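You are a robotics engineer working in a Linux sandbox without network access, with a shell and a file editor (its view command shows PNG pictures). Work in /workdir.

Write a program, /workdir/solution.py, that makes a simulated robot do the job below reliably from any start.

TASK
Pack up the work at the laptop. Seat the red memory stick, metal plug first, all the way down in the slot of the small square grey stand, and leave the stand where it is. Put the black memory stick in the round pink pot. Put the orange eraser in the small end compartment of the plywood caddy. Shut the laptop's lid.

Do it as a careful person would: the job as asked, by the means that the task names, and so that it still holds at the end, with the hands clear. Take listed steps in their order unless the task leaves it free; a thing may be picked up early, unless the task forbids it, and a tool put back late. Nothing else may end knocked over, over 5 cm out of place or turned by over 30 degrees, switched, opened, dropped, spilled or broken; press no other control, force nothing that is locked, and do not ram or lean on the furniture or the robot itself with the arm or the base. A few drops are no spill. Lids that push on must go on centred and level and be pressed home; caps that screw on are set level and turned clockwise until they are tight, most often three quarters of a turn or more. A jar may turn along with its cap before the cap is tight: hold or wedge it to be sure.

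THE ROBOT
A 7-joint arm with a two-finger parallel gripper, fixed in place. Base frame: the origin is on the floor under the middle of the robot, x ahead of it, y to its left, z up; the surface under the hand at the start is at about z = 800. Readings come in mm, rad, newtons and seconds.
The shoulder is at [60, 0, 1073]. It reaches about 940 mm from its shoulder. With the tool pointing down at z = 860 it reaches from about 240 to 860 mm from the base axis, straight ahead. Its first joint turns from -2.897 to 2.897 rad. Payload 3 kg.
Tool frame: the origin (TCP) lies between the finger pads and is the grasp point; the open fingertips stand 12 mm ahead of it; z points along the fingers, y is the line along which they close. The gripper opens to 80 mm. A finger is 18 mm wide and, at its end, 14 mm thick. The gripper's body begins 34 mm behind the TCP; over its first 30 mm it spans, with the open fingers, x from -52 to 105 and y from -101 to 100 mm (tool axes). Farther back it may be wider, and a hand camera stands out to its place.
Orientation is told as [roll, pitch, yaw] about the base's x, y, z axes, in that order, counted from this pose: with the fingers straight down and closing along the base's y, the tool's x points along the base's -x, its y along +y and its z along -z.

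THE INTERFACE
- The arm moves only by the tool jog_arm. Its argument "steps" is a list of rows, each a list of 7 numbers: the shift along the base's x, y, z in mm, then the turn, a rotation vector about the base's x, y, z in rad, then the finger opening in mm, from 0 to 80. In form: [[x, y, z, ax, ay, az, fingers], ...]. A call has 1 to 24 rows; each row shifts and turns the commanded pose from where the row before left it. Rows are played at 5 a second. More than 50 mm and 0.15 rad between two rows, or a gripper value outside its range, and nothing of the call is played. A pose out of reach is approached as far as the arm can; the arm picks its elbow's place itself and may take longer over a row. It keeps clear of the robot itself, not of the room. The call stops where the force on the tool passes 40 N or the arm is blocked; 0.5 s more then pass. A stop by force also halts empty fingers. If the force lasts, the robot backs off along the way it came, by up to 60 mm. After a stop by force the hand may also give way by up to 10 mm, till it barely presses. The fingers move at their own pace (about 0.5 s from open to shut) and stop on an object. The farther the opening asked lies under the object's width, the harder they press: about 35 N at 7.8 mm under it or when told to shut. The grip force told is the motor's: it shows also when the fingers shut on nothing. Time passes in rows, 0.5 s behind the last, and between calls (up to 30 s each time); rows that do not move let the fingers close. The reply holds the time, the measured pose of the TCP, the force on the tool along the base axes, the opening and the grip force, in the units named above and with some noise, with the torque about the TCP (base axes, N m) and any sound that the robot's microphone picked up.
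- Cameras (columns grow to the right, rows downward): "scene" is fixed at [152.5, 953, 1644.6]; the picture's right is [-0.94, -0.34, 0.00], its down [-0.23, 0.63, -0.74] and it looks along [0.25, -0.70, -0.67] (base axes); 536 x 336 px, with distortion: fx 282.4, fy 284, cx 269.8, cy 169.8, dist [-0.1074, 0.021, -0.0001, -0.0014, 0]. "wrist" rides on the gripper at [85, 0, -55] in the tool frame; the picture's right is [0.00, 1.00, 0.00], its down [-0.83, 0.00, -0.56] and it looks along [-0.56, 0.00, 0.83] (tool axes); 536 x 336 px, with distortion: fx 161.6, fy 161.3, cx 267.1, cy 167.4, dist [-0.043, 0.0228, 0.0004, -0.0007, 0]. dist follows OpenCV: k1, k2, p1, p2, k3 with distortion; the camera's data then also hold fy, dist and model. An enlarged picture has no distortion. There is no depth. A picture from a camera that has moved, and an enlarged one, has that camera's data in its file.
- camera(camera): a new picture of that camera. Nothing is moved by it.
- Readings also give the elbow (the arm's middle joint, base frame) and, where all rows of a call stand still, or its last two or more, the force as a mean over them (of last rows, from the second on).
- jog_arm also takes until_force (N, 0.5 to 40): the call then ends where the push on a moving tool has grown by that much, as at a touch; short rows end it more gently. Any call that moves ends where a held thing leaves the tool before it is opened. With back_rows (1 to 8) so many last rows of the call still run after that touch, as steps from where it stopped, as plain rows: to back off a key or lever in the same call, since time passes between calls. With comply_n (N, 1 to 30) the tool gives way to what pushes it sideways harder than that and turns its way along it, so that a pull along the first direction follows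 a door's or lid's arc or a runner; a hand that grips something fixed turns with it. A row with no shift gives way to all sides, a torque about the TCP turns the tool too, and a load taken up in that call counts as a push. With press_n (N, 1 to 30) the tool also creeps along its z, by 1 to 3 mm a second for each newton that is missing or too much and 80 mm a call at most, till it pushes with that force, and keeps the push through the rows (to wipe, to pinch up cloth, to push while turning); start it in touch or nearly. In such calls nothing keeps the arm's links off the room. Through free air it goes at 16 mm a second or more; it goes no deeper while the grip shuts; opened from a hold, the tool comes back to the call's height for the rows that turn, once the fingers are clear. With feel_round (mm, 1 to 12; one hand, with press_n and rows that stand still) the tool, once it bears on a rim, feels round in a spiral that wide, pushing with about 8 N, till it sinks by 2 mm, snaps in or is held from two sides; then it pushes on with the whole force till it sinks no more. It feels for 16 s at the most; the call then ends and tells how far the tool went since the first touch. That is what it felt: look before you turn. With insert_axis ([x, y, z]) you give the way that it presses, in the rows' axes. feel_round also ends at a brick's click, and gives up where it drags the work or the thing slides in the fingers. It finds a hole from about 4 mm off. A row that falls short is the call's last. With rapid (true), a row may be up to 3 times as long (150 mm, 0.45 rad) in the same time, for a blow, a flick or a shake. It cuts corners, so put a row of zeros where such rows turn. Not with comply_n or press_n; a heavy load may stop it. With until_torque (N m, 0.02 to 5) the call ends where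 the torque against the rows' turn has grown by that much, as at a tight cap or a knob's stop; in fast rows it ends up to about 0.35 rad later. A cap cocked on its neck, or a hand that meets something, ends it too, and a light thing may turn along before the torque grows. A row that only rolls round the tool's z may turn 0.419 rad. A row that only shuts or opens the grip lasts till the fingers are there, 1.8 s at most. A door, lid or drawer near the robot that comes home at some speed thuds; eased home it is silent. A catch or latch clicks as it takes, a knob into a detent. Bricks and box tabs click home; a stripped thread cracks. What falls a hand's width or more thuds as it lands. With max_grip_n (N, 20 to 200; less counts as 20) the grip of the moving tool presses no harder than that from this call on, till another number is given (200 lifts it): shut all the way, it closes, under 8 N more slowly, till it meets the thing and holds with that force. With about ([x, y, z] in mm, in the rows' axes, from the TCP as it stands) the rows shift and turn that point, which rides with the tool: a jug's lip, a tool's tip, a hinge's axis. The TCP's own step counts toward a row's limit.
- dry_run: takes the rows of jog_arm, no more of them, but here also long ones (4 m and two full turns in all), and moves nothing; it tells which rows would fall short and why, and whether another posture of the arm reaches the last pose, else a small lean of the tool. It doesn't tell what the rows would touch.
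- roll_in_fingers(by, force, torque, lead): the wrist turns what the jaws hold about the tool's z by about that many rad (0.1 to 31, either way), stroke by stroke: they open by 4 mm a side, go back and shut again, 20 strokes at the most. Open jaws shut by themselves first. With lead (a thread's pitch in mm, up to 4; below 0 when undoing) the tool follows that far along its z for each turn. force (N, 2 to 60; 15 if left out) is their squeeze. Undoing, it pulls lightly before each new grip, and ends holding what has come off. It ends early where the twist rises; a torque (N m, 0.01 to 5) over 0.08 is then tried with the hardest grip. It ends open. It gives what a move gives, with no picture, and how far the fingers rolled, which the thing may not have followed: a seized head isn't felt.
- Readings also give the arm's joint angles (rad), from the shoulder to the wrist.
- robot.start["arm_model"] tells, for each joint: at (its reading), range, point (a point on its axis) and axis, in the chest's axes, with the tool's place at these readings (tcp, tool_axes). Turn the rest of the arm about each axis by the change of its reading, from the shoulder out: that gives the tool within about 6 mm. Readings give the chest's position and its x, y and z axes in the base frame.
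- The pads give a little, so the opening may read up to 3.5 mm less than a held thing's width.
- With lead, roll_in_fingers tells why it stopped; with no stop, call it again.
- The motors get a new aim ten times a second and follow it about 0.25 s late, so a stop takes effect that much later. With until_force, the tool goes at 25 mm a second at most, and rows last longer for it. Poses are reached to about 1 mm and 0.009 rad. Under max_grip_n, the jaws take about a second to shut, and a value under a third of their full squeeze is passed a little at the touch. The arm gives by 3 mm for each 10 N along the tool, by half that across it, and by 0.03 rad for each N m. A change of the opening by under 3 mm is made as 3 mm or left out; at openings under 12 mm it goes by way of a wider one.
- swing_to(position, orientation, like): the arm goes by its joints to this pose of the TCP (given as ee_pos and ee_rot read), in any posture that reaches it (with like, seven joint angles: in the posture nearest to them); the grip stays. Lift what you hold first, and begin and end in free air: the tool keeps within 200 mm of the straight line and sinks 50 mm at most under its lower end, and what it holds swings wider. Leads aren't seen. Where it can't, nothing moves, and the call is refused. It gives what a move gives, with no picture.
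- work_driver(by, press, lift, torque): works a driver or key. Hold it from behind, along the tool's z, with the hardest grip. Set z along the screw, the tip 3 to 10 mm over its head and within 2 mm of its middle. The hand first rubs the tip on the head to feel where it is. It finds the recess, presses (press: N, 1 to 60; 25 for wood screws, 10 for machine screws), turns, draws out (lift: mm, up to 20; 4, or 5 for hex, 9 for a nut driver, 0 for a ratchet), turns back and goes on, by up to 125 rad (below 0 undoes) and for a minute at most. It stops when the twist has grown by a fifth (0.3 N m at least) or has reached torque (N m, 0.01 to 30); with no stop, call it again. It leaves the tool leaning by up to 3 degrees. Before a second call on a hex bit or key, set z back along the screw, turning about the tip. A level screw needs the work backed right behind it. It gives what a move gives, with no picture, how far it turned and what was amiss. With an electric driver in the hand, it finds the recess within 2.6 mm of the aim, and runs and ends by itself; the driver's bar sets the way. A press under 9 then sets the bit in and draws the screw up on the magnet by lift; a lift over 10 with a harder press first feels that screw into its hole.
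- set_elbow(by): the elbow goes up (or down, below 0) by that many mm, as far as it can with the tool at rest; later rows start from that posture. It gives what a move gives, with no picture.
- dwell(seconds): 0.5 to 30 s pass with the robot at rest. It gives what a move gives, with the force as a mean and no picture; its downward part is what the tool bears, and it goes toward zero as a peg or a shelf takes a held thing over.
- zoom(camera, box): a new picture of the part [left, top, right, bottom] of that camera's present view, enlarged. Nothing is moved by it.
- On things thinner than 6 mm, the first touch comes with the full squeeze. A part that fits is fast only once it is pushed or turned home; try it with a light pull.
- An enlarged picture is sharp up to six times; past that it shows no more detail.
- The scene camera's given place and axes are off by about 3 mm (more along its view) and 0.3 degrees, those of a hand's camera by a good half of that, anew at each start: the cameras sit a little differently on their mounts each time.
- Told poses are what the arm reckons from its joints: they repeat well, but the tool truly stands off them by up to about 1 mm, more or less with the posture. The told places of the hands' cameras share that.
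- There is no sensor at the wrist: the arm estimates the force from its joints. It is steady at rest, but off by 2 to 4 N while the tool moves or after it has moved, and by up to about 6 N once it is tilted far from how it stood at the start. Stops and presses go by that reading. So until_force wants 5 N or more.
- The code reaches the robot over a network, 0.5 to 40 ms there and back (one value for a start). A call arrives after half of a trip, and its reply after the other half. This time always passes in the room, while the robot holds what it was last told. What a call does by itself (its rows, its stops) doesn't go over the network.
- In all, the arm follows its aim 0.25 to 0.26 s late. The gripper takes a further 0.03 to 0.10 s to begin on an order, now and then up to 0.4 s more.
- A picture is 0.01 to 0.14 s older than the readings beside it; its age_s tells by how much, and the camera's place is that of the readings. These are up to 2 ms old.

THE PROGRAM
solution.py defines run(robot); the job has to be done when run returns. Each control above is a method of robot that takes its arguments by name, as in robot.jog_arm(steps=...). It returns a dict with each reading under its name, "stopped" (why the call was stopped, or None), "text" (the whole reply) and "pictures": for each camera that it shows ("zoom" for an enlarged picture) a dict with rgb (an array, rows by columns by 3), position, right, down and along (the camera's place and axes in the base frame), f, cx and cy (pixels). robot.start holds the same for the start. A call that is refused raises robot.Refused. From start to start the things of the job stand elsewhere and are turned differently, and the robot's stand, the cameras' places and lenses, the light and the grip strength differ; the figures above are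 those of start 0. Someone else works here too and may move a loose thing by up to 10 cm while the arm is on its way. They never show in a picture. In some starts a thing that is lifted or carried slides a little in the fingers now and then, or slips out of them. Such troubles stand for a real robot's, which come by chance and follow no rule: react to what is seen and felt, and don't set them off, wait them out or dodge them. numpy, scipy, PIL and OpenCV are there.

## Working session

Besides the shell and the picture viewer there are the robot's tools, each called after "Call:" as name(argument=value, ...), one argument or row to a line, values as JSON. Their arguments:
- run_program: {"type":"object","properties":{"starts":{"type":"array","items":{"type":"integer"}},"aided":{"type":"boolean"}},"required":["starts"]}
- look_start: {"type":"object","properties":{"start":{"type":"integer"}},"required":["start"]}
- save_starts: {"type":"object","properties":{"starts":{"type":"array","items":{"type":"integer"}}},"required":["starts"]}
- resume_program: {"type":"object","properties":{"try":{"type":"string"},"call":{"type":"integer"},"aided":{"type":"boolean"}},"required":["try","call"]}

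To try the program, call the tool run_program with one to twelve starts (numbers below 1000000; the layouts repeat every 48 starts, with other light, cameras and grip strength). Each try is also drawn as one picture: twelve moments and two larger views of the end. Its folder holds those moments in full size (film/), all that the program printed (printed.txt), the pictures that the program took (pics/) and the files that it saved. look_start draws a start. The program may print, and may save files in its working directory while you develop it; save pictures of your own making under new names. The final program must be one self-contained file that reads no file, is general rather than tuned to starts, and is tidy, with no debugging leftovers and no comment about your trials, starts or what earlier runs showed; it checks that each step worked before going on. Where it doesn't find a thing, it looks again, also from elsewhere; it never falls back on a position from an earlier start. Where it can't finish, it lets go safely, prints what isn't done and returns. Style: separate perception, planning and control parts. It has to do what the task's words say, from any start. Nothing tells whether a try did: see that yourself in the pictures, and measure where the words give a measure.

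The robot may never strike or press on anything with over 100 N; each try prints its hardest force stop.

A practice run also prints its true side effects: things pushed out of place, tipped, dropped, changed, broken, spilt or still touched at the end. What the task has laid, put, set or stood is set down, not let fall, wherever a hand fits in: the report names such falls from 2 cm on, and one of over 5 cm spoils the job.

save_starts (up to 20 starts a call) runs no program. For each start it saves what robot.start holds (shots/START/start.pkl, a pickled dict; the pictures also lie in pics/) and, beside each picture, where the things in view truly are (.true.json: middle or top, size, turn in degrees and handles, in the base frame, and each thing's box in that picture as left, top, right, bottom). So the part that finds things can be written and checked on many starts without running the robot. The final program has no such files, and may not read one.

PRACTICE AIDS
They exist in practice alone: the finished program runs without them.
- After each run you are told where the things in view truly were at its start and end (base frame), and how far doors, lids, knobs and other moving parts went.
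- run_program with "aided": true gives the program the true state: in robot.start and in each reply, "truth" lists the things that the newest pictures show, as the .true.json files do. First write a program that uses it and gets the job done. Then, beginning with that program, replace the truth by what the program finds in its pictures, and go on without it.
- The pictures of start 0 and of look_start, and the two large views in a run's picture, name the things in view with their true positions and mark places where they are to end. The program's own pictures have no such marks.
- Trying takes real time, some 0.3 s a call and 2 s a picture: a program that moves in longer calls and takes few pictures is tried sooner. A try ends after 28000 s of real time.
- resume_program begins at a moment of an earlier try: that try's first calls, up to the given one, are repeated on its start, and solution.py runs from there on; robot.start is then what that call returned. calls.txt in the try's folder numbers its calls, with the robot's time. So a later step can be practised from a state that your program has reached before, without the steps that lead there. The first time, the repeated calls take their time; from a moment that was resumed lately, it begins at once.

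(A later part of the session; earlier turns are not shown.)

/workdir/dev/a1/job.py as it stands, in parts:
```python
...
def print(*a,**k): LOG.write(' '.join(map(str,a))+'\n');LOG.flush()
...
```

Call:
run_program(
  starts=[57,58,60,61,62,63,65,66,69,72,79,86],
  aided=true,
)

```text
start 57: the program ran to its end; ended at 311 s after 197 calls; force stops 0; side effects: eraser was let fall 2 cm into its place; picture: runs/033_start57/film.png
truly, at the start (base frame, mm): red memory stick middle [344.0, 146.0, 804.0], turned -45.0 degrees; memory stick stand middle [452.0, 161.0, 808.0], turned -66.0 degrees; memory stick middle [245.0, 216.0, 804.0], turned -45.0 degrees; printed pot middle [49.0, 408.0, 822.0], turned 96.0 degrees; eraser middle [504.0, 70.0, 806.0], turned 148.0 degrees; plywood caddy middle [724.0, 512.0, 833.0], turned -45.0 degrees; laptop lid middle [790.0, 32.0, 919.0], turned to 100.0 degrees (shut 0.0, open 125.0)
truly, at the end (base frame, mm): red memory stick middle [453.0, 162.0, 830.0], turned -66.0 degrees; memory stick stand middle [453.0, 162.0, 808.0], turned -66.0 degrees; memory stick middle [46.0, 398.0, 828.0], turned -19.0 degrees; printed pot middle [49.0, 407.0, 822.0], turned 96.0 degrees; eraser middle [800.0, 427.0, 810.0], turned -84.0 degrees; plywood caddy middle [724.0, 512.0, 833.0], turned -45.0 degrees; laptop lid middle [701.0, -58.0, 813.0], turned to -0.0 degrees (shut 0.0, open 125.0); laptop middle [701.0, -58.0, 805.0], turned -45.0 degrees
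truly, parts that move: laptop lid turns from 0 (shut) to 125 (open) degrees: 100 at the start, -0 to 100 on the way, -0 at the end; pliers handle turns from 0 (shut) to 28 (open) degrees: 0 at the start, 0 to 0 on the way, 0 at the end; spray cleaner trigger turns from 0 (shut) to 20 (open) degrees: -0 at the start, -0 to -0 on the way, -0 at the end
done

start 58: the program ran to its end; ended at 296 s after 188 calls; force stops 0; side effects: none; picture: runs/033_start58/film.png
truly, at the start (base frame, mm): red memory stick middle [379.0, 181.0, 804.0], turned -45.0 degrees; memory stick stand middle [423.0, 13.0, 808.0], turned -80.0 degrees; memory stick middle [280.0, 252.0, 804.0], turned -45.0 degrees; printed pot middle [228.0, 334.0, 822.0], turned -138.0 degrees; eraser middle [689.0, 315.0, 806.0], turned -153.0 degrees; plywood caddy middle [730.0, 494.0, 833.0], turned -43.0 degrees; laptop lid middle [826.0, 67.0, 919.0], turned to 100.0 degrees (shut 0.0, open 125.0)
truly, at the end (base frame, mm): red memory stick middle [424.0, 14.0, 830.0], turned -80.0 degrees; memory stick stand middle [424.0, 14.0, 808.0], turned -80.0 degrees; printed pot middle [224.0, 335.0, 822.0], turned -137.0 degrees; eraser middle [826.0, 430.0, 810.0], turned 82.0 degrees; plywood caddy middle [730.0, 494.0, 833.0], turned -43.0 degrees; laptop lid middle [736.0, -23.0, 813.0], turned to -0.0 degrees (shut 0.0, open 125.0); laptop middle [736.0, -23.0, 805.0], turned -45.0 degrees
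truly, parts that move: laptop lid turns from 0 (shut) to 125 (open) degrees: 100 at the start, -0 to 100 on the way, -0 at the end; pliers handle turns from 0 (shut) to 28 (open) degrees: 0 at the start, 0 to 0 on the way, 0 at the end
done

start 60: the program ran to its end; ended at 242 s after 156 calls; force stops 0; side effects: none; picture: runs/033_start60/film.png
truly, at the start (base frame, mm): red memory stick middle [238.0, 393.0, 804.0], turned -45.0 degrees; memory stick stand middle [315.0, 186.0, 808.0], turned 59.0 degrees; memory stick middle [139.0, 464.0, 804.0], turned -45.0 degrees; printed pot middle [255.0, 508.0, 822.0], turned 44.0 degrees; eraser middle [524.0, 501.0, 806.0], turned 88.0 degrees; plywood caddy middle [601.0, 690.0, 833.0], turned 146.0 degrees; laptop lid middle [684.0, 279.0, 919.0], turned to 100.0 degrees (shut 0.0, open 125.0); laptop middle [595.0, 189.0, 805.0], turned -45.0 degrees
truly, at the end (base frame, mm): red memory stick middle [317.0, 185.0, 830.0], turned 59.0 degrees; memory stick stand middle [317.0, 185.0, 808.0], turned 59.0 degrees; memory stick middle [247.0, 515.0, 829.0], turned -87.0 degrees; printed pot middle [254.0, 508.0, 822.0], turned 44.0 degrees; eraser middle [502.0, 747.0, 810.0], turned -175.0 degrees; plywood caddy middle [601.0, 690.0, 833.0], turned 146.0 degrees; laptop lid middle [595.0, 189.0, 813.0], turned to -0.0 degrees (shut 0.0, open 125.0); laptop middle [595.0, 189.0, 805.0], turned -45.0 degrees
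truly, parts that move: laptop lid turns from 0 (shut) to 125 (open) degrees: 100 at the start, -0 to 100 on the way, -0 at the end; pliers handle turns from 0 (shut) to 28 (open) degrees: 0 at the start, 0 to 0 on the way, 0 at the end
done

start 61: the program ran to its end; ended at 278 s after 180 calls; force stops 1, the hardest at 82 N; side effects: none; picture: runs/033_start61/film.png
truly, at the start (base frame, mm): red memory stick middle [346.0, 210.0, 804.0], turned -90.0 degrees; memory stick stand middle [397.0, 117.0, 808.0], turned -149.0 degrees; memory stick middle [326.0, 330.0, 804.0], turned -90.0 degrees; printed pot middle [289.0, 392.0, 822.0], turned -177.0 degrees; eraser middle [777.0, -6.0, 806.0], turned -73.0 degrees; plywood caddy middle [873.0, 200.0, 833.0], turned -90.0 degrees; laptop lid middle [581.0, -186.0, 919.0], turned to 100.0 degrees (shut 0.0, open 125.0)
truly, at the end (base frame, mm): red memory stick middle [398.0, 117.0, 830.0], turned -149.0 degrees; memory stick stand middle [398.0, 117.0, 808.0], turned -149.0 degrees; memory stick middle [291.0, 381.0, 829.0], turned -4.0 degrees; printed pot middle [289.0, 390.0, 822.0], turned -177.0 degrees; eraser middle [861.0, 86.0, 810.0], turned 50.0 degrees; plywood caddy middle [873.0, 200.0, 833.0], turned -90.0 degrees; laptop lid middle [454.0, -186.0, 813.0], turned to -0.0 degrees (shut 0.0, open 125.0); laptop middle [454.0, -186.0, 805.0], turned -90.0 degrees
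truly, parts that move: laptop lid turns from 0 (shut) to 125 (open) degrees: 100 at the start, -0 to 100 on the way, -0 at the end; pliers handle turns from 0 (shut) to 28 (open) degrees: 0 at the start, 0 to 0 on the way, 0 at the end
done

start 62: the program ran to its end; ended at 253 s after 165 calls; force stops 0; side effects: none; picture: runs/033_start62/film.png
truly, at the start (base frame, mm): red memory stick middle [346.0, 210.0, 804.0], turned -90.0 degrees; memory stick stand middle [391.0, 315.0, 808.0], turned 95.0 degrees; memory stick middle [326.0, 330.0, 804.0], turned -90.0 degrees; printed pot middle [298.0, 622.0, 822.0], turned -62.0 degrees; eraser middle [741.0, 36.0, 806.0], turned 178.0 degrees; plywood caddy middle [873.0, 200.0, 833.0], turned -90.0 degrees; laptop lid middle [581.0, -186.0, 919.0], turned to 100.0 degrees (shut 0.0, open 125.0); laptop middle [454.0, -186.0, 805.0], turned -90.0 degrees
truly, at the end (base frame, mm): red memory stick middle [391.0, 317.0, 830.0], turned -86.0 degrees; memory stick stand middle [391.0, 316.0, 808.0], turned 95.0 degrees; memory stick middle [288.0, 618.0, 829.0], turned -115.0 degrees; printed pot middle [296.0, 622.0, 822.0], turned -61.0 degrees; eraser middle [851.0, 94.0, 833.0], turned 65.0 degrees; plywood caddy middle [873.0, 200.0, 833.0], turned -90.0 degrees; laptop lid middle [454.0, -186.0, 813.0], turned to -0.0 degrees (shut 0.0, open 125.0); laptop middle [454.0, -186.0, 805.0], turned -90.0 degrees
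truly, parts that move: laptop lid turns from 0 (shut) to 125 (open) degrees: 100 at the start, -0 to 100 on the way, -0 at the end; pliers handle turns from 0 (shut) to 28 (open) degrees: 0 at the start, 0 to 0 on the way, 0 at the end
done

start 63: the program ran to its end; ended at 271 s after 170 calls; force stops 0; side effects: eraser was let fall 2 cm into its place; picture: runs/033_start63/film.png
truly, at the start (base frame, mm): red memory stick middle [140.0, 396.0, 804.0], turned 0.0 degrees; memory stick stand middle [160.0, 314.0, 808.0], turned 44.0 degrees; memory stick middle [20.0, 376.0, 804.0], turned 0.0 degrees; printed pot middle [122.0, 485.0, 822.0], turned -112.0 degrees; eraser middle [334.0, 495.0, 806.0], turned 25.0 degrees; plywood caddy middle [149.0, 884.0, 833.0], turned -175.0 degrees; laptop lid middle [536.0, 631.0, 919.0], turned to 100.0 degrees (shut 0.0, open 125.0)
truly, at the end (base frame, mm): red memory stick middle [160.0, 313.0, 830.0], turned -137.0 degrees; memory stick stand middle [159.0, 313.0, 808.0], turned 43.0 degrees; memory stick middle [114.0, 482.0, 822.0], turned -66.0 degrees; printed pot middle [116.0, 484.0, 822.0], turned -114.0 degrees; eraser middle [35.0, 873.0, 810.0], turned 3.0 degrees; plywood caddy middle [149.0, 884.0, 833.0], turned -175.0 degrees; laptop lid middle [536.0, 504.0, 813.0], turned to -0.0 degrees (shut 0.0, open 125.0); laptop middle [536.0, 504.0, 805.0], turned 0.0 degrees
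truly, parts that move: laptop lid turns from 0 (shut) to 125 (open) degrees: 100 at the start, -0 to 100 on the way, -0 at the end; pliers handle turns from 0 (shut) to 28 (open) degrees: 0 at the start, 0 to 0 on the way, 0 at the end
done

start 65: the program ran to its end; ended at 269 s after 170 calls; force stops 0; side effects: none; picture: runs/033_start65/film.png
truly, at the start (base frame, mm): red memory stick middle [346.0, 210.0, 804.0], turned -90.0 degrees; memory stick stand middle [588.0, 88.0, 808.0], turned 90.0 degrees; memory stick middle [326.0, 330.0, 804.0], turned -90.0 degrees; printed pot middle [446.0, 522.0, 822.0], turned 78.0 degrees; eraser middle [766.0, 196.0, 806.0], turned 109.0 degrees; plywood caddy middle [874.0, 200.0, 833.0], turned -90.0 degrees; laptop lid middle [581.0, -187.0, 919.0], turned to 100.0 degrees (shut 0.0, open 125.0); laptop middle [454.0, -187.0, 805.0], turned -90.0 degrees
truly, at the end (base frame, mm): red memory stick middle [589.0, 89.0, 830.0], turned -90.0 degrees; memory stick stand middle [589.0, 88.0, 808.0], turned 90.0 degrees; memory stick middle [455.0, 518.0, 828.0], turned 46.0 degrees; printed pot middle [447.0, 520.0, 822.0], turned 78.0 degrees; eraser middle [854.0, 95.0, 834.0], turned -117.0 degrees; plywood caddy middle [874.0, 200.0, 833.0], turned -90.0 degrees; laptop lid middle [454.0, -187.0, 813.0], turned to -0.0 degrees (shut 0.0, open 125.0); laptop middle [454.0, -187.0, 805.0], turned -90.0 degrees
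truly, parts that move: laptop lid turns from 0 (shut) to 125 (open) degrees: 100 at the start, -0 to 100 on the way, -0 at the end; pliers handle turns from 0 (shut) to 28 (open) degrees: 0 at the start, 0 to 0 on the way, 0 at the end; spray cleaner trigger turns from 0 (shut) to 20 (open) degrees: -0 at the start, -0 to -0 on the way, -0 at the end
done

start 66: the program ran to its end; ended at 246 s after 161 calls; force stops 0; side effects: none; picture: runs/033_start66/film.png
truly, at the start (base frame, mm): red memory stick middle [346.0, 210.0, 804.0], turned -90.0 degrees; memory stick stand middle [309.0, 155.0, 808.0], turned 133.0 degrees; memory stick middle [326.0, 330.0, 804.0], turned -90.0 degrees; printed pot middle [255.0, 442.0, 822.0], turned -102.0 degrees; eraser middle [398.0, 5.0, 806.0], turned -176.0 degrees; plywood caddy middle [874.0, 200.0, 833.0], turned -90.0 degrees; laptop lid middle [581.0, -187.0, 919.0], turned to 100.0 degrees (shut 0.0, open 125.0)
truly, at the end (base frame, mm): red memory stick middle [311.0, 155.0, 830.0], turned -47.0 degrees; memory stick stand middle [311.0, 155.0, 808.0], turned 133.0 degrees; printed pot middle [254.0, 442.0, 822.0], turned -102.0 degrees; eraser middle [855.0, 86.0, 824.0], turned -109.0 degrees; plywood caddy middle [874.0, 200.0, 833.0], turned -90.0 degrees; laptop lid middle [454.0, -187.0, 813.0], turned to -0.0 degrees (shut 0.0, open 125.0); laptop middle [454.0, -187.0, 805.0], turned -90.0 degrees
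truly, parts that move: laptop lid turns from 0 (shut) to 125 (open) degrees: 100 at the start, -0 to 100 on the way, -0 at the end; pliers handle turns from 0 (shut) to 28 (open) degrees: 0 at the start, 0 to 0 on the way, 0 at the end
done

start 69: the program ran to its end; ended at 284 s after 179 calls; force stops 0; side effects: none; picture: runs/033_start69/film.png
truly, at the start (base frame, mm): red memory stick middle [308.0, 181.0, 804.0], turned -45.0 degrees; memory stick stand middle [411.0, 46.0, 808.0], turned -52.0 degrees; memory stick middle [209.0, 252.0, 804.0], turned -45.0 degrees; printed pot middle [317.0, 322.0, 822.0], turned -140.0 degrees; eraser middle [495.0, 120.0, 806.0], turned -22.0 degrees; plywood caddy middle [770.0, 433.0, 833.0], turned -45.0 degrees; laptop lid middle [755.0, 67.0, 919.0], turned to 100.0 degrees (shut 0.0, open 125.0)
truly, at the end (base frame, mm): red memory stick middle [412.0, 47.0, 830.0], turned 128.0 degrees; memory stick stand middle [412.0, 47.0, 808.0], turned -52.0 degrees; memory stick middle [310.0, 321.0, 822.0], turned -83.0 degrees; printed pot middle [312.0, 321.0, 822.0], turned -143.0 degrees; eraser middle [845.0, 348.0, 824.0], turned -68.0 degrees; plywood caddy middle [770.0, 433.0, 833.0], turned -45.0 degrees; laptop lid middle [665.0, -23.0, 813.0], turned to -0.0 degrees (shut 0.0, open 125.0)
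truly, parts that move: laptop lid turns from 0 (shut) to 125 (open) degrees: 100 at the start, -0 to 100 on the way, -0 at the end; pliers handle turns from 0 (shut) to 28 (open) degrees: 0 at the start, 0 to 0 on the way, 0 at the end
done

start 72: the program ran to its end; ended at 245 s after 159 calls; force stops 0; side effects: eraser was let fall 2 cm into its place; picture: runs/033_start72/film.png
truly, at the start (base frame, mm): red memory stick middle [238.0, 322.0, 804.0], turned -45.0 degrees; memory stick stand middle [407.0, 233.0, 808.0], turned 70.0 degrees; memory stick middle [139.0, 393.0, 804.0], turned -45.0 degrees; printed pot middle [33.0, 591.0, 822.0], turned 173.0 degrees; eraser middle [479.0, 332.0, 806.0], turned 123.0 degrees; plywood caddy middle [695.0, 568.0, 833.0], turned 125.0 degrees; laptop lid middle [684.0, 209.0, 919.0], turned to 100.0 degrees (shut 0.0, open 125.0); laptop middle [595.0, 119.0, 805.0], turned -45.0 degrees
truly, at the end (base frame, mm): red memory stick middle [409.0, 234.0, 830.0], turned -110.0 degrees; memory stick stand middle [409.0, 234.0, 808.0], turned 70.0 degrees; memory stick middle [23.0, 588.0, 829.0], turned -105.0 degrees; printed pot middle [30.0, 592.0, 822.0], turned 172.0 degrees; eraser middle [629.0, 661.0, 810.0], turned 121.0 degrees; plywood caddy middle [695.0, 568.0, 833.0], turned 125.0 degrees; laptop lid middle [594.0, 119.0, 813.0], turned to -0.0 degrees (shut 0.0, open 125.0); laptop middle [594.0, 119.0, 805.0], turned -45.0 degrees
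truly, parts that move: laptop lid turns from 0 (shut) to 125 (open) degrees: 100 at the start, -0 to 100 on the way, -0 at the end; pliers handle turns from 0 (shut) to 28 (open) degrees: 0 at the start, 0 to 0 on the way, 0 at the end; spray cleaner trigger turns from 0 (shut) to 20 (open) degrees: -0 at the start, -0 to -0 on the way, -0 at the end
done

start 79: the program ran to its end; ended at 262 s after 160 calls; force stops 0; side effects: none; picture: runs/033_start79/film.png
truly, at the start (base frame, mm): red memory stick middle [396.0, -90.0, 804.0], turned -90.0 degrees; memory stick stand middle [323.0, -236.0, 808.0], turned 106.0 degrees; memory stick middle [376.0, 30.0, 804.0], turned -90.0 degrees; printed pot middle [401.0, -29.0, 822.0], turned 5.0 degrees; eraser middle [478.0, -263.0, 806.0], turned 159.0 degrees; plywood caddy middle [847.0, -209.0, 833.0], turned -93.0 degrees; laptop lid middle [631.0, -486.0, 919.0], turned to 100.0 degrees (shut 0.0, open 125.0)
truly, at the end (base frame, mm): red memory stick middle [325.0, -238.0, 830.0], turned 106.0 degrees; memory stick stand middle [325.0, -238.0, 808.0], turned 106.0 degrees; memory stick middle [396.0, -26.0, 822.0], turned -120.0 degrees; printed pot middle [398.0, -28.0, 822.0], turned 6.0 degrees; eraser middle [827.0, -322.0, 824.0], turned -112.0 degrees; plywood caddy middle [847.0, -209.0, 833.0], turned -93.0 degrees; laptop lid middle [504.0, -486.0, 813.0], turned to -0.0 degrees (shut 0.0, open 125.0); laptop middle [504.0, -486.0, 805.0], turned -90.0 degrees
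truly, parts that move: laptop lid turns from 0 (shut) to 125 (open) degrees: 100 at the start, -0 to 100 on the way, -0 at the end; pliers handle turns from 0 (shut) to 28 (open) degrees: 0 at the start, 0 to 0 on the way, 0 at the end
done

start 86: the program ran to its end; ended at 373 s after 249 calls; force stops 0; side effects: none; picture: runs/033_start86/film.png
truly, at the start (base frame, mm): red memory stick middle [96.0, 464.0, 804.0], turned -45.0 degrees; memory stick stand middle [175.0, 274.0, 808.0], turned 52.0 degrees; memory stick middle [-3.0, 535.0, 804.0], turned -45.0 degrees; printed pot middle [7.0, 427.0, 822.0], turned -177.0 degrees; eraser middle [452.0, 598.0, 806.0], turned 39.0 degrees; plywood caddy middle [445.0, 832.0, 833.0], turned -44.0 degrees; laptop lid middle [543.0, 350.0, 919.0], turned to 100.0 degrees (shut 0.0, open 125.0)
truly, at the end (base frame, mm): red memory stick middle [175.0, 276.0, 830.0], turned 52.0 degrees; memory stick stand middle [175.0, 275.0, 808.0], turned 52.0 degrees; memory stick middle [8.0, 422.0, 822.0], turned 13.0 degrees; printed pot middle [7.0, 425.0, 822.0], turned -176.0 degrees; eraser middle [519.0, 744.0, 824.0], turned -60.0 degrees; plywood caddy middle [445.0, 832.0, 833.0], turned -44.0 degrees; laptop lid middle [453.0, 260.0, 813.0], turned to -0.0 degrees (shut 0.0, open 125.0); laptop middle [453.0, 260.0, 805.0], turned -45.0 degrees
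truly, parts that move: laptop lid turns from 0 (shut) to 125 (open) degrees: 100 at the start, -0 to 100 on the way, -0 at the end; pliers handle turns from 0 (shut) to 28 (open) degrees: 0 at the start, 0 to 0 on the way, 0 at the end
done
```

```bash
cd /workdir && python3 dev/sum.py 033 20; grep -h "STOP" runs/03*/log.txt | cut -c1-260 | head -40
```

```text
== 033_start57 tries 1 [311|197] END [] cpu 41.5
   [69|50] STOP swing_to the held thing left the tool; the commanded pose is now the measured one [-0.6, 0.5, 0.3] [0.24, -0.2, 0.4, 2.94, 2.28, 0.19, -2.39] [0.26, -0.19, 0
   [69|50] seat_red_stick NOWAY the red stick slipped out of the fingers 
   [76|55] plan_red_upright NOWAY the arm can't reach it
   [76|55] plan_relocation cost 2+1 gaps 29 33 mid z 4
   [89|63] STOP jog_arm stopped in row 7: the held thing left the tool; the commanded pose is now the measured one [-1.0, 2.0, 0.2] [0.41, -0.09, -0.14, 2.82, -0.46, 0.5, -0
   [89|63] seat_red_stick NOWAY the red stick slipped out of the fingers 
   [164|114] plan_black_into_pot NOWAY the hand has no room
   [164|114] plan_relocation cost 2+1 gaps 16 16 mid z 4
   [236|159] v041_confirms_eraser DOUBT
   [236|159] put_eraser NOWAY the eraser has been moved 
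   [250|167] v044_confirms_eraser DOUBT
== 033_start58 tries 1 [296|188] END [] cpu 36.54
   [84|60] STOP swing_to the held thing left the tool; the commanded pose is now the measured one [-1.1, -1.0, 1.9] [-0.44, 0.13, 0.63, 2.54, 1.3, 0.92, -0.4] [-0.44, 0.16, 
   [84|60] seat_red_stick NOWAY the red stick slipped out of the fingers 
   [88|63] v021_inspect_red err [-1.8, -2.0, 0.0] -179.9
   [166|114] plan_black_into_pot cost 6+9 gaps 11 55 mid z 47
   [216|144] MOVED eraser [689.0, 315.0, 806.0] [665.0, 240.0, 806.0]
   [216|145] v036_confirms_eraser DOUBT
   [216|145] put_eraser NOWAY the eraser has been moved 
   [223|150] v038_inspect_eraser NONE
== 033_start60 tries 1 [242|156] END [] cpu 30.48
== 033_start61 tries 1 [278|180] END [] cpu 32.05
   [55|43] plan_red_upright NOWAY the hand has no room
   [55|43] plan_relocation cost 0+1 gaps 32 40 mid z 4
   [152|108] plan_black_into_pot NOWAY the hand has no room
   [152|108] plan_relocation cost 2+1 gaps 14 45 mid z 4
   [275|177] STOP jog_arm stopped in row 14: the force on the tool passed its limit at 82 N (the readings are from after the stop); the  [0.3, -1.4, 4.0] [-0.8, 0.04, 0.27, 
== 033_start62 tries 1 [253|165] END [] cpu 29.12
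   [54|43] plan_red_upright NOWAY the hand has no room
   [54|43] plan_relocation cost 0+1 gaps 33 46 mid z 4
== 033_start63 tries 1 [271|170] END [] cpu 35.15
   [152|107] plan_black_into_pot cost 2+9 gaps 31 55 mid z 47
   [180|122] MOVED printed pot [122.0, 485.0, 822.0] [116.0, 484.0, 822.0]
== 033_start65 tries 1 [269|170] END [] cpu 32.02
   [173|118] plan_eraser_into_caddy NOWAY the hand has no room
   [173|118] plan_relocation cost 5+3 gaps 8 20 mid z 6
== 033_start66 tries 1 [246|161] END [] cpu 27.78
   [51|42] plan_red_upright NOWAY the hand has no room
   [51|42] plan_relocation cost 0+1 gaps 16 35 mid z 4
== 033_start69 tries 1 [284|179] END [] cpu 46.12
   [50|42] plan_red_upright NOWAY the hand has no room
   [50|42] plan_relocation cost 2+1 gaps 40 40 mid z 4
   [148|108] plan_black_into_pot cost 8+9 gaps 9 55 mid z 47
   [193|135] v036_confirms_eraser DOUBT
   [193|135] put_eraser NOWAY the eraser has been moved 
== 033_start72 tries 1 [245|159] END [] cpu 26.79
== 033_start79 tries 1 [262|160] END [] cpu 34.03
   [131|93] plan_black_into_pot cost 5+9 gaps 10 55 mid z 47
== 033_start86 tries 1 [373|249] END [] cpu 49.31
   [54|43] plan_red_upright NOWAY the hand has no room
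   [54|43] plan_relocation cost 0+1 gaps 17 45 mid z 4
   [92|67] STOP swing_to the held thing left the tool; the commanded pose is now the measured one [-0.3, -0.1, 0.6] [1.11, 0.12, 0.09, 2.55, 0.77, 0.6, -2.22] [1.06, 0.16, 0
   [92|67] seat_red_stick NOWAY the red stick slipped out of the fingers 
   [189|130] STOP jog_arm stopped in row 3: the held thing left the tool; the commanded pose is now the measured one [-0.2, -0.1, 0.6] [1.26, 0.45, 0.42, 2.28, -0.39, 0.48, 
   [189|130] put_black_stick NOWAY the black stick slipped out of the fingers 
   [206|149] plan_black_into_pot NOWAY the hand has no room
   [206|149] plan_relocation cost 2+2 gaps 17 45 mid z 4
   [243|174] STOP swing_to the held thing left the tool; the commanded pose is now the measured one [-0.8, -1.1, -0.2] [0.98, 0.09, 0.29, 2.62, -0.07, 0.43, -1.02] [1.1, 0.2
   [243|174] put_black_stick NOWAY the black stick slipped out of the fingers 
   [301|211] v053_confirms_eraser DOUBT
   [301|211] put_eraser NOWAY the eraser has been moved 
   [320|222] v056_confirms_eraser DOUBT
[255|178] STOP swing_to the held thing left the tool; the commanded pose is now the measured one [-0.5, 0.5, -0.3] [0.37, 0.78, 0.02, 1.02, 0.44, 1.09, -1.35] [0.44, 0.94, 0.07, 1.06, 0.58, 1.0, -1.66] [0.45, 0.94, 0.04, 1.05, 0.6, 1.01, -1.67]
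[256|179] STOP swing_to the held thing left the tool; the commanded pose is now the measured one [-0.4, 0.5, -0.3] [0.44, 0.94, 0.07, 1.06, 0.58, 1.0, -1.66] [0.44, 0.94, 0.07, 1.06, 0.58, 1.0, -1.66] [0.64, 0.56, 0.1, 1.29, -0.24, 1.12, -2.33]
[124|85] STOP swing_to the held thing left the tool; the commanded pose is now the measured one [0.2, -0.6, 1.0] [0.56, 0.14, -0.21, 2.33, -0.01, 0.73, 0.22] [0.67, 0.22, -0.3, 2.19, 0.01, 0.83, 0.79] [0.72, 0.25, -0.35, 2.15, 0.02, 0.85, 0.93]
[195|134] STOP jog_arm stopped in row 3: the held thing left the tool; the commanded pose is now the measured one [1.5, 0.3, 0.9] [0.37, 0.18, 0.02, 2.56, -0.01, 0.4, 0.01] [0.37, 0.05, 0.03, 2.56, -0.0, 0.52, 0.0] 0
[243|168] STOP swing_to the held thing left the tool; the commanded pose is now the measured one [-1.1, 1.8, -0.3] [0.09, -0.07, 0.16, 2.72, 0.02, 0.49, -0.17] [0.33, 0.16, 0.08, 2.1, 0.06, 0.87, -0.76] [0.39, 0.24, 0.08, 1.87, 0.09, 1.0, -0.99]
[262|183] STOP jog_arm stopped in row 3: the held thing left the tool; the commanded pose is now the measured one [0.0, -1.3, -1.6] [1.35, 1.05, -0.94, 1.65, 0.51, 1.06, 1.85] [1.38, 0.99, -0.99, 1.65, 0.47, 1.12, 1.86] 0
[276|193] STOP swing_to the held thing left the tool; the commanded pose is now the measured one [-0.4, -2.7, 0.1] [1.14, 0.64, -0.57, 1.89, -0.13, 0.75, 1.78] [1.01, 0.58, -0.52, 1.81, -0.2, 1.02, 1.3] [1.01, 0.59, -0.53, 1.8, -0.19, 1.04, 1.28]
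[299|208] STOP swing_to the held thing left the tool; the commanded pose is now the measured one [-0.9, -2.5, -2.8] [0.09, 0.68, 0.6, 1.58, -0.72, 1.69, -2.6] [0.14, 0.57, 0.52, 1.63, -0.63, 1.69, -2.22] [0.26, 0.52, 0.41, 1.55, -0.56, 1.9, -1.73]
[627|410] STOP jog_arm stopped in row 3: the held thing left the tool; the commanded pose is now the measured one [-0.9, -2.0, -1.1] [0.66, 0.37, 0.02, 2.34, -0.94, 0.94, -0.52] [0.66, 0.27, 0.05, 2.36, -0.87, 1.01, -0.59] 0
[74|54] STOP swing_to the held thing left the tool; the commanded pose is now the measured one [0.2, -0.2, -2.9] [-0.26, -0.02, 0.92, 2.7, 1.84, 0.4, -1.34] [-0.28, 0.01, 0.87, 2.65, 1.66, 0.5, -0.98] [-0.26, 0.06, 0.69, 2.59, 1.53, 0.74, -0.65]
[129|90] STOP swing_to the held thing left the tool; the commanded pose is now the measured one [0.4, 0.5, 2.0] [0.51, 0.52, 0.15, 1.92, -0.15, 1.49, -1.63] [0.53, 0.6, 0.13, 1.8, -0.16, 1.67, -0.94] [0.55, 0.62, 0.12, 1.76, -0.15, 1.72, -0.84]
[151|106] STOP swing_to the held thing left the tool; the commanded pose is now the measured one [1.4, 0.6, -1.5] [0.32, 0.22, -0.05, 2.39, 0.5, 1.24, -1.2] [0.29, 0.26, -0.05, 2.32, 0.49, 1.36, -0.59] [0.23, 0.29, -0.01, 2.29, 0.49, 1.41, -0.45]
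[291|203] STOP swing_to the held thing left the tool; the commanded pose is now the measured one [0.2, -0.3, 0.5] [0.48, 0.8, 0.02, 1.37, -0.19, 1.38, -0.34] [0.47, 0.84, 0.04, 1.15, 0.15, 1.35, -0.96] [0.49, 0.85, 0.01, 1.14, 0.17, 1.36, -0.96]
[157|104] STOP swing_to the held thing left the tool; the commanded pose is now the measured one [-1.1, -0.3, -0.4] [1.26, 0.02, -0.04, 2.56, 0.25, 0.83, 0.4] [1.26, 0.07, -0.03, 2.45, 0.34, 0.98, 0.4] [1.1, 0.18, 0.18, 2.21, 0.53, 1.3, 0.4]
[212|137] STOP jog_arm stopped in row 3: the held thing left the tool; the commanded pose is now the measured one [0.5, 0.8, 0.5] [0.85, 0.45, 0.15, 2.18, -0.63, 1.16, -0.36] [0.85, 0.38, 0.18, 2.17, -0.59, 1.24, -0.4] 0
[234|150] STOP swing_to the held thing left the tool; the commanded pose is now the measured one [1.2, -0.9, 0.6] [1.02, 0.43, 0.03, 2.07, -0.52, 1.27, -0.44] [0.9, 0.51, 0.03, 1.7, -0.26, 1.23, -1.01] [0.9, 0.54, 0.01, 1.62, -0.2, 1.24, -1.12]
[260|165] STOP jog_arm stopped in row 3: the held thing left the tool; the commanded pose is now the measured one [0.5, -0.5, 1.2] [0.62, 0.55, 0.16, 2.08, 1.28, 0.61, 0.84] [0.61, 0.43, 0.14, 2.13, 1.21, 0.66, 0.92] 0
[278|177] STOP jog_arm stopped in row 3: the held thing left the tool; the commanded pose is now the measured one [0.0, -1.3, 0.3] [0.63, 0.56, 0.11, 2.05, 1.18, 0.71, 0.83] [0.61, 0.45, 0.09, 2.09, 1.12, 0.76, 0.89] 0
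[185|128] STOP swing_to the held thing left the tool; the commanded pose is now the measured one [-0.5, 2.0, -2.5] [0.51, 0.95, -0.05, 1.14, -0.08, 1.78, -0.16] [0.45, 0.85, -0.03, 1.09, 0.25, 1.49, -0.9] [0.46, 0.85, -0.04, 1.1, 0.26, 1.49, -0.9]
[102|75] STOP jog_arm stopped in row 3: the held thing left the tool; the commanded pose is now the measured one [0.6, -0.4, 1.2] [0.35, 0.1, -0.04, 2.69, 0.01, 0.35, -1.26] [0.35, -0.04, -0.04, 2.69, 0.0, 0.49, -1.25] 0
[73|58] STOP swing_to the held thing left the tool; the commanded pose is now the measured one [-1.7, -0.4, -1.5] [1.23, 0.01, -0.08, 2.7, -2.01, 0.75, -1.03] [1.22, 0.08, -0.07, 2.56, -1.63, 0.85, -1.53] [1.23, 0.14, -0.05, 2.47, -1.42, 0.99, -1.8]
[237|166] STOP jog_arm stopped in row 15: the force on the tool passed its limit at 40 N (the readings are from after the stop); the  [-0.1, -1.3, 0.2] [0.05, 0.27, 0.09, 2.43, -0.05, 0.44, -0.6] [0.05, 0.29, 0.09, 2.43, -0.06, 0.42, -0.6] 0
[321|227] STOP swing_to the held thing left the tool; the commanded pose is now the measured one [0.3, -0.3, -0.1] [0.55, 0.86, -0.16, 1.12, 0.99, 0.72, -1.32] [0.49, 0.97, -0.11, 1.0, 0.87, 0.88, -1.6] [0.42, 1.04, -0.03, 0.91, 0.75, 0.99, -1.77]
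[69|50] STOP swing_to the held thing left the tool; the commanded pose is now the measured one [-0.6, 0.5, 0.3] [0.24, -0.2, 0.4, 2.94, 2.28, 0.19, -2.39] [0.26, -0.19, 0.36, 2.94, 2.22, 0.2, -2.3] [0.12, -0.18, 0.33, 2.92, 2.02, 0.52, -1.69]
[89|63] STOP jog_arm stopped in row 7: the held thing left the tool; the commanded pose is now the measured one [-1.0, 2.0, 0.2] [0.41, -0.09, -0.14, 2.82, -0.46, 0.5, -0.88] [0.4, 0.06, -0.14, 2.81, -0.55, 0.38, -0.79] 0
[84|60] STOP swing_to the held thing left the tool; the commanded pose is now the measured one [-1.1, -1.0, 1.9] [-0.44, 0.13, 0.63, 2.54, 1.3, 0.92, -0.4] [-0.44, 0.16, 0.57, 2.5, 1.14, 0.98, -0.08] [-0.4, 0.29, 0.33, 2.39, 0.87, 1.26, 0.48]
[275|177] STOP jog_arm stopped in row 14: the force on the tool passed its limit at 82 N (the readings are from after the stop); the  [0.3, -1.4, 4.0] [-0.8, 0.04, 0.27, 2.81, -0.03, 0.3, -0.5] [-0.8, 0.07, 0.26, 2.81, -0.06, 0.27, -0.48] 0
[92|67] STOP swing_to the held thing left the tool; the commanded pose is now the measured one [-0.3, -0.1, 0.6] [1.11, 0.12, 0.09, 2.55, 0.77, 0.6, -2.22] [1.06, 0.16, 0.04, 2.49, 0.83, 0.79, -1.57] [1.03, 0.17, 0.07, 2.49, 0.83, 0.8, -1.54]
[189|130] STOP jog_arm stopped in row 3: the held thing left the tool; the commanded pose is now the measured one [-0.2, -0.1, 0.6] [1.26, 0.45, 0.42, 2.28, -0.39, 0.48, 1.2] [1.21, 0.34, 0.49, 2.29, -0.3, 0.57, 1.14] 0
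[243|174] STOP swing_to the held thing left the tool; the commanded pose is now the measured one [-0.8, -1.1, -0.2] [0.98, 0.09, 0.29, 2.62, -0.07, 0.43, -1.02] [1.1, 0.21, 0.19, 2.33, -0.09, 0.78, -0.92] [1.17, 0.32, 0.16, 2.04, -0.14, 1.13, -0.78]
```

```bash
cd /workdir && grep -l "passed its limit" runs/0[23]*/log.txt | while read f; do echo $f; grep "passed its limit" $f | cut -c1-250; done; ls runs/033_start61 | head -20; tail -12 runs/033_start61/calls.txt | cut -c1-400
```

```text
runs/022_start14/log.txt
[229|153] STOP jog_arm stopped in row 13: the force on the tool passed its limit at 56 N (the readings are from after the stop); the  [1.5, 0.4, 0.9]
runs/022_start6/log.txt
[262|159] STOP jog_arm stopped in row 13: the force on the tool passed its limit at 40 N (the readings are from after the stop); the  [1.3, 0.4, 0.2]
runs/023_start17/log.txt
[123|84] STOP jog_arm stopped in row 11: the force on the tool passed its limit at 40 N (the readings are from after the stop); the  [0.4, 0.2, 0.7]
runs/023_start23/log.txt
[295|181] STOP swing_to the force on the tool passed its limit at 70 N (the readings are from after the stop); the commanded pose is n [-0.8, 0.4, 0.9]
runs/029_start20/log.txt
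[233|147] STOP jog_arm stopped in row 16: the force on the tool passed its limit at 40 N (the readings are from after the stop); the  [0.4, -0.8, 1.6] [-0.52, 0.18, -0.04, 2.58, 0.01, 0.38, -0.57] [-0.52, 0.2, -0.04, 2.58, 0.01, 0.35, -0.57] 0
runs/029_start22/log.txt
[121|86] STOP jog_arm stopped in row 10: the force on the tool passed its limit at 40 N (the readings are from after the stop); the  [-2.0, 0.3, 2.1] [0.15, -0.02, -0.05, 2.8, -0.0, 0.36, -2.65] [0.15, 0.0, -0.05, 2.8, 0.0, 0.34, -2.65] 0
[265|171] STOP jog_arm stopped in row 14: the force on the tool passed its limit at 52 N (the readings are from after the stop); the  [0.7, -0.3, -1.1] [-0.83, 0.04, 0.29, 2.81, -0.04, 0.3, -0.49] [-0.82, 0.07, 0.28, 2.8, -0.08, 0.27, -0.46] 0
runs/032_start56/log.txt
[237|166] STOP jog_arm stopped in row 15: the force on the tool passed its limit at 40 N (the readings are from after the stop); the  [-0.1, -1.3, 0.2] [0.05, 0.27, 0.09, 2.43, -0.05, 0.44, -0.6] [0.05, 0.29, 0.09, 2.43, -0.06, 0.42, -0.6] 0
runs/033_start61/log.txt
[275|177] STOP jog_arm stopped in row 14: the force on the tool passed its limit at 82 N (the readings are from after the stop); the  [0.3, -1.4, 4.0] [-0.8, 0.04, 0.27, 2.81, -0.03, 0.3, -0.5] [-0.8, 0.07, 0.26, 2.81, -0.06, 0.27, -0.48] 0
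calls.txt
film
film.png
log.txt
pics
printed.txt
solution.py
v001_init_.pkl
v002_survey_.pkl
v003_survey_.pkl
v004_sweep_.pkl
v005_sweep_.pkl
v006_sweep_.pkl
v007_sweep_.pkl
v008_sweep_.pkl
v009_sweep_.pkl
v010_sweep_.pkl
v011_sweep_.pkl
v012_inspect_laptop_.pkl
v013_inspect_caddy.pkl
169 251.3 s camera
170 253.1 s jog_arm
171 255.3 s swing_to
172 256.8 s swing_to
173 259.3 s jog_arm
174 264.6 s jog_arm
175 269.9 s jog_arm
176 271.6 s jog_arm
177 274.8 s jog_arm
178 276.1 s jog_arm
179 278.5 s swing_to
180 278.5 s camera
```

```bash
cd /workdir && cp solution.py /tmp/devbuild.py && cat > solution.py <<'EOF'
import numpy as np
def run(robot):
    s=robot.start
    print(s['text'])
    for k in range(26):
        r=robot.jog_arm(steps=[[0,0,-0.7,0,0,0,0]]*1,until_force=14)
        print(k,r['clock'],r['ee_pos'],r['ft_force'],r['stopped'],r.get('heard'),r['width'])
        if r['stopped']: break
EOF
```

```text
(no output)
```

Call:
resume_program(
  try="033_start61",
  call=176,
  aided=true,
)

```text
start 61: the program ran to its end; ended at 290 s after 26 calls; force stops 0; side effects: laptop lid is still touched; picture: runs/034_start61/film.png
truly, at the start (base frame, mm): red memory stick middle [346.0, 210.0, 804.0], turned -90.0 degrees; memory stick stand middle [397.0, 117.0, 808.0], turned -149.0 degrees; memory stick middle [326.0, 330.0, 804.0], turned -90.0 degrees; printed pot middle [289.0, 392.0, 822.0], turned -177.0 degrees; eraser middle [777.0, -6.0, 806.0], turned -73.0 degrees; plywood caddy middle [873.0, 200.0, 833.0], turned -90.0 degrees; laptop lid middle [581.0, -186.0, 919.0], turned to 100.0 degrees (shut 0.0, open 125.0)
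truly, at the end (base frame, mm): red memory stick middle [398.0, 117.0, 830.0], turned -149.0 degrees; memory stick stand middle [398.0, 117.0, 808.0], turned -149.0 degrees; memory stick middle [291.0, 381.0, 829.0], turned -4.0 degrees; printed pot middle [289.0, 390.0, 822.0], turned -177.0 degrees; plywood caddy middle [873.0, 200.0, 833.0], turned -90.0 degrees; laptop lid middle [454.0, -186.0, 813.0], turned to -0.0 degrees (shut 0.0, open 125.0); laptop middle [454.0, -186.0, 805.0], turned -90.0 degrees
truly, parts that move: laptop lid turns from 0 (shut) to 125 (open) degrees: 100 at the start, -0 to 100 on the way, -0 at the end; pliers handle turns from 0 (shut) to 28 (open) degrees: 0 at the start, 0 to 0 on the way, 0 at the end
clock: 271.6
ee_pos: [383.2, -186.4, 836.3]
ee_rot: [0.0, -0.003, -0.005]
ft_force: [-0.6, -4.7, 3.8]
wrist_torque: [0.55, 0.27, -0.01]
width: 0.0
grip_force: 20.6
joint angles: [-0.798, 0.037, 0.267, 2.81, -0.026, 0.295, -0.501]
elbow: [139.0, -49.9, 1386.0]
joints allow a turn about the tool's z of: [2.443, -3.142]
chest position: [-0.1, 0.1, 1072.9]
chest axes: [[1.0, 0.0, 0.0001], [0.0, 1.0, 0.0], [-0.0001, 0.0, 1.0]]
0 272.4 [383.4, -186.7, 835.4] [1.5, -2.2, 4.4] None None 0.0
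1 273.1 [383.4, -186.7, 835.0] [1.1, -2.7, 4.1] None None 0.0
2 273.8 [383.3, -186.5, 833.5] [1.3, -2.6, 2.5] None None 0.0
3 274.5 [383.3, -186.5, 833.4] [0.9, -2.3, 2.9] None None 0.0
4 275.2 [383.3, -186.5, 833.0] [1.0, -2.2, 4.1] None None 0.0
5 275.9 [383.4, -186.6, 831.2] [1.6, -2.1, 2.8] None None 0.0
6 276.7 [383.4, -186.6, 831.1] [1.8, -2.3, 2.4] None None 0.0
7 277.4 [383.6, -186.7, 830.3] [0.2, -4.0, 3.0] None None 0.0
8 278.1 [383.6, -186.7, 829.8] [2.0, -2.5, 3.6] None None 0.0
9 278.8 [383.5, -186.6, 828.9] [2.6, -2.6, 3.5] None None 0.0
10 279.5 [383.5, -186.6, 828.4] [2.6, -2.4, 3.3] None None 0.0
11 280.2 [383.6, -186.7, 827.8] [2.5, -2.3, 4.1] None None 0.0
12 281.0 [383.6, -186.7, 827.5] [2.1, -2.0, 5.1] None None 0.0
13 281.7 [383.6, -186.7, 827.5] [1.4, -1.8, 7.6] None None 0.0
14 282.4 [383.6, -186.7, 827.4] [0.2, -0.9, 11.9] None None 0.0
15 283.1 [383.6, -186.7, 827.4] [0.3, -1.2, 11.1] None None 0.0
16 283.8 [383.6, -186.7, 827.4] [-0.5, -0.6, 14.0] None None 0.0
17 284.6 [383.6, -186.7, 827.4] [-1.3, -0.3, 17.3] None None 0.0
18 285.3 [383.6, -186.7, 827.4] [-1.2, -0.2, 17.1] None None 0.0
19 286.0 [383.6, -186.7, 827.4] [-2.0, 0.0, 20.0] None None 0.0
20 286.7 [383.6, -186.7, 827.4] [-2.8, 0.5, 22.6] None None 0.0
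21 287.4 [383.6, -186.7, 827.4] [-2.9, 0.5, 23.0] None None 0.0
22 288.1 [383.6, -186.7, 827.4] [-3.9, 1.1, 26.0] None None 0.0
23 288.9 [383.6, -186.7, 827.4] [-4.6, 1.5, 29.0] None None 0.0
24 289.6 [383.6, -186.7, 827.4] [-5.2, 2.3, 32.6] None None 0.0
25 290.3 [383.6, -186.7, 827.4] [-5.3, 1.9, 32.0] None None 0.0
```

```bash
cd /workdir && cat > solution.py <<'EOF'
import numpy as np,re
def run(robot):
    rng=np.random.default_rng(1)
    r=robot.jog_arm(steps=[[0,0,-0.35,0,0,0,0]]*24,until_force=14)
    r=robot.jog_arm(steps=[[0,0,-0.35,0,0,0,0]]*12,until_force=10)
    z=r['ee_pos'][2]
    r=robot.jog_arm(steps=[[0,0,8,0,0,0,0]])
    for step in (0.35,0.7,1.2,2.0,4.0):
        out=[]
        for k in range(14):
            h=rng.uniform(3,5)
            robot.jog_arm(steps=[[0,0,z+h-r['ee_pos'][2],0,0,0,0]])
            r=robot.jog_arm(steps=[[0,0,-step,0,0,0,0]]*24,until_force=14)
            m=re.search(r'limit at (\d+)',r['stopped'] or '')
            out.append(int(m[1]) if m else (0 if r['stopped'] else -1))
            r=robot.jog_arm(steps=[[0,0,9,0,0,0,0]])
        print(step,out)
EOF
```

```text
(no output)
```

Call:
resume_program(
  try="033_start61",
  call=176,
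  aided=true,
)

```text
start 61: the program ran to its end; ended at 571 s after 213 calls; force stops 12, the hardest at 51 N; side effects: none; picture: runs/035_start61/film.png
truly, at the start (base frame, mm): red memory stick middle [346.0, 210.0, 804.0], turned -90.0 degrees; memory stick stand middle [397.0, 117.0, 808.0], turned -149.0 degrees; memory stick middle [326.0, 330.0, 804.0], turned -90.0 degrees; printed pot middle [289.0, 392.0, 822.0], turned -177.0 degrees; eraser middle [777.0, -6.0, 806.0], turned -73.0 degrees; plywood caddy middle [873.0, 200.0, 833.0], turned -90.0 degrees; laptop lid middle [581.0, -186.0, 919.0], turned to 100.0 degrees (shut 0.0, open 125.0)
truly, at the end (base frame, mm): red memory stick middle [398.0, 117.0, 830.0], turned -149.0 degrees; memory stick stand middle [398.0, 117.0, 808.0], turned -149.0 degrees; memory stick middle [291.0, 381.0, 829.0], turned -4.0 degrees; printed pot middle [289.0, 390.0, 822.0], turned -177.0 degrees; plywood caddy middle [873.0, 200.0, 833.0], turned -90.0 degrees; laptop lid middle [454.0, -186.0, 813.0], turned to -0.0 degrees (shut 0.0, open 125.0); laptop middle [454.0, -186.0, 805.0], turned -90.0 degrees
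truly, parts that move: laptop lid turns from 0 (shut) to 125 (open) degrees: 100 at the start, -0 to 100 on the way, -0 at the end
0.35 [-1, -1, -1, -1, -1, -1, -1, -1, -1, 0, -1, -1, -1, -1]
0.7 [0, 0, 0, 0, 0, 0, 40, 0, 0, 0, 0, 0, 40, 42]
1.2 [0, 0, 0, 0, 0, 0, 0, 0, 0, 0, 0, 0, 40, 0]
2.0 [0, 0, 0, 40, 0, 0, 0, 49, 0, 0, 0, 0, 0, 0]
4.0 [0, 0, 0, 0, 0, 0, 0, 40, 0, 51, 0, 44, 0, 40]
```

```bash
cd /workdir && ls runs | tail -4 && cat > solution.py <<'EOF'
import numpy as np,re
def run(robot):
    rng=np.random.default_rng(2)
    r=robot.jog_arm(steps=[[0,0,-0.35,0,0,0,0]]*24,until_force=14)
    r=robot.jog_arm(steps=[[0,0,-0.35,0,0,0,0]]*12,until_force=10)
    z=r['ee_pos'][2]
    r=robot.jog_arm(steps=[[0,0,12,0,0,0,0]])
    tilt=0
    for want in (0,0.35,0.6,-0.35):
        while abs(want-tilt)>1e-6:
            d=float(np.clip(want-tilt,-0.1,0.1));tilt+=d
            r=robot.jog_arm(steps=[[0,0,0,0,d,0,0]])
        r=robot.jog_arm(steps=[[0,0,-1,0,0,0,0]]*24,until_force=8);z=r['ee_pos'][2]
        r=robot.jog_arm(steps=[[0,0,9,0,0,0,0]])
        out=[]
        for k in range(30):
            h=rng.uniform(3,7)
            robot.jog_arm(steps=[[0,0,z+h-r['ee_pos'][2],0,0,0,0]])
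            r=robot.jog_arm(steps=[[0,0,-0.7,0,0,0,0]]*24,until_force=14)
            m=re.search(r'limit at (\d+)',r['stopped'] or '')
            out.append(int(m[1]) if m else (0 if r['stopped'] else -1))
            r=robot.jog_arm(steps=[[0,0,12,0,0,0,0]])
        print(want,r['joint angles'],out)
EOF
```

```text
033_start79
033_start86
034_start61
035_start61
```

Call:
resume_program(
  try="033_start61",
  call=176,
  aided=true,
)

```text
start 61: the program ran to its end; ended at 888 s after 388 calls; force stops 4, the hardest at 40 N; side effects: none; picture: runs/036_start61/film.png
truly, at the start (base frame, mm): red memory stick middle [346.0, 210.0, 804.0], turned -90.0 degrees; memory stick stand middle [397.0, 117.0, 808.0], turned -149.0 degrees; memory stick middle [326.0, 330.0, 804.0], turned -90.0 degrees; printed pot middle [289.0, 392.0, 822.0], turned -177.0 degrees; eraser middle [777.0, -6.0, 806.0], turned -73.0 degrees; plywood caddy middle [873.0, 200.0, 833.0], turned -90.0 degrees; laptop lid middle [581.0, -186.0, 919.0], turned to 100.0 degrees (shut 0.0, open 125.0)
truly, at the end (base frame, mm): red memory stick middle [398.0, 117.0, 830.0], turned -149.0 degrees; memory stick stand middle [398.0, 117.0, 808.0], turned -149.0 degrees; memory stick middle [291.0, 381.0, 829.0], turned -4.0 degrees; printed pot middle [289.0, 390.0, 822.0], turned -177.0 degrees; plywood caddy middle [873.0, 200.0, 833.0], turned -90.0 degrees; laptop lid middle [454.0, -186.0, 813.0], turned to -0.0 degrees (shut 0.0, open 125.0); laptop middle [454.0, -186.0, 805.0], turned -90.0 degrees
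truly, parts that move: laptop lid turns from 0 (shut) to 125 (open) degrees: 100 at the start, -0 to 100 on the way, -0 at the end
0 [-0.719, 0.019, 0.197, 2.815, -0.01, 0.305, -0.51] [0, 0, 0, 0, 40, 0, 0, 0, 0, 40, 0, 0, 0, 0, 0, 40, 0, 0, 0, 0, 0, 0, 0, 0, 0, 0, 0, 0, 0, 0]
0.35 [-0.564, 0.11, 0.091, 2.595, -0.237, 0.766, -0.269] [0, 0, 0, 0, 0, 0, 0, 0, 0, 0, 0, 0, 0, 0, 0, 0, 0, 0, 0, 0, 0, 0, 0, 0, 0, 0, 0, 0, 0, 0]
0.6 [-0.44, 0.229, 0.017, 2.426, -0.271, 1.063, -0.216] [0, 0, 0, 0, 0, 0, 0, 0, 0, 0, 0, 0, 0, 0, 0, 0, 0, 0, 0, 0, 0, 0, 0, 0, 0, 0, 0, 0, 0, 0]
-0.35 [-0.442, 0.054, 0.093, 2.763, 1.614, 0.113, -1.944] [0, 0, 0, 0, 0, 0, 0, 0, 0, 0, 0, 0, 0, 0, 0, 0, 0, 0, 0, 0, 0, 0, 0, 0, 0, 0, 0, 0, 0, 0]
```

```bash
cd /workdir && cat > solution.py <<'EOF'
import numpy as np,re
def run(robot):
    rng=np.random.default_rng(2)
    r=robot.jog_arm(steps=[[0,-0.02,-0.68,0,0,0,0]]*23,until_force=14)
    print(r['stopped'])
    r=robot.jog_arm(steps=[[0,0,12,0,0,0,0]])
    tilt=0
    for want in (0,-0.08,-0.17,-0.3):
        while abs(want-tilt)>1e-6:
            d=float(np.clip(want-tilt,-0.1,0.1));tilt+=d
            r=robot.jog_arm(steps=[[0,0,0,d,0,0,0]])
        r=robot.jog_arm(steps=[[0,0,-1,0,0,0,0]]*24,until_force=8);z=r['ee_pos'][2]
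        r=robot.jog_arm(steps=[[0,0,12,0,0,0,0]])
        out=[]
        for k in range(30):
            h=rng.uniform(5,10)
            robot.jog_arm(steps=[[0,0,z+h-r['ee_pos'][2],0,0,0,0]])
            r=robot.jog_arm(steps=[[0,0,-5,0,0,0,0]]*5,until_force=14)
            m=re.search(r'limit at (\d+)',r['stopped'] or '')
            out.append(int(m[1]) if m else (0 if r['stopped'] else -1))
            r=robot.jog_arm(steps=[[0,0,12,0,0,0,0]])
        print(want,r['joint angles'],out)
EOF
```

```text
(no output)
```

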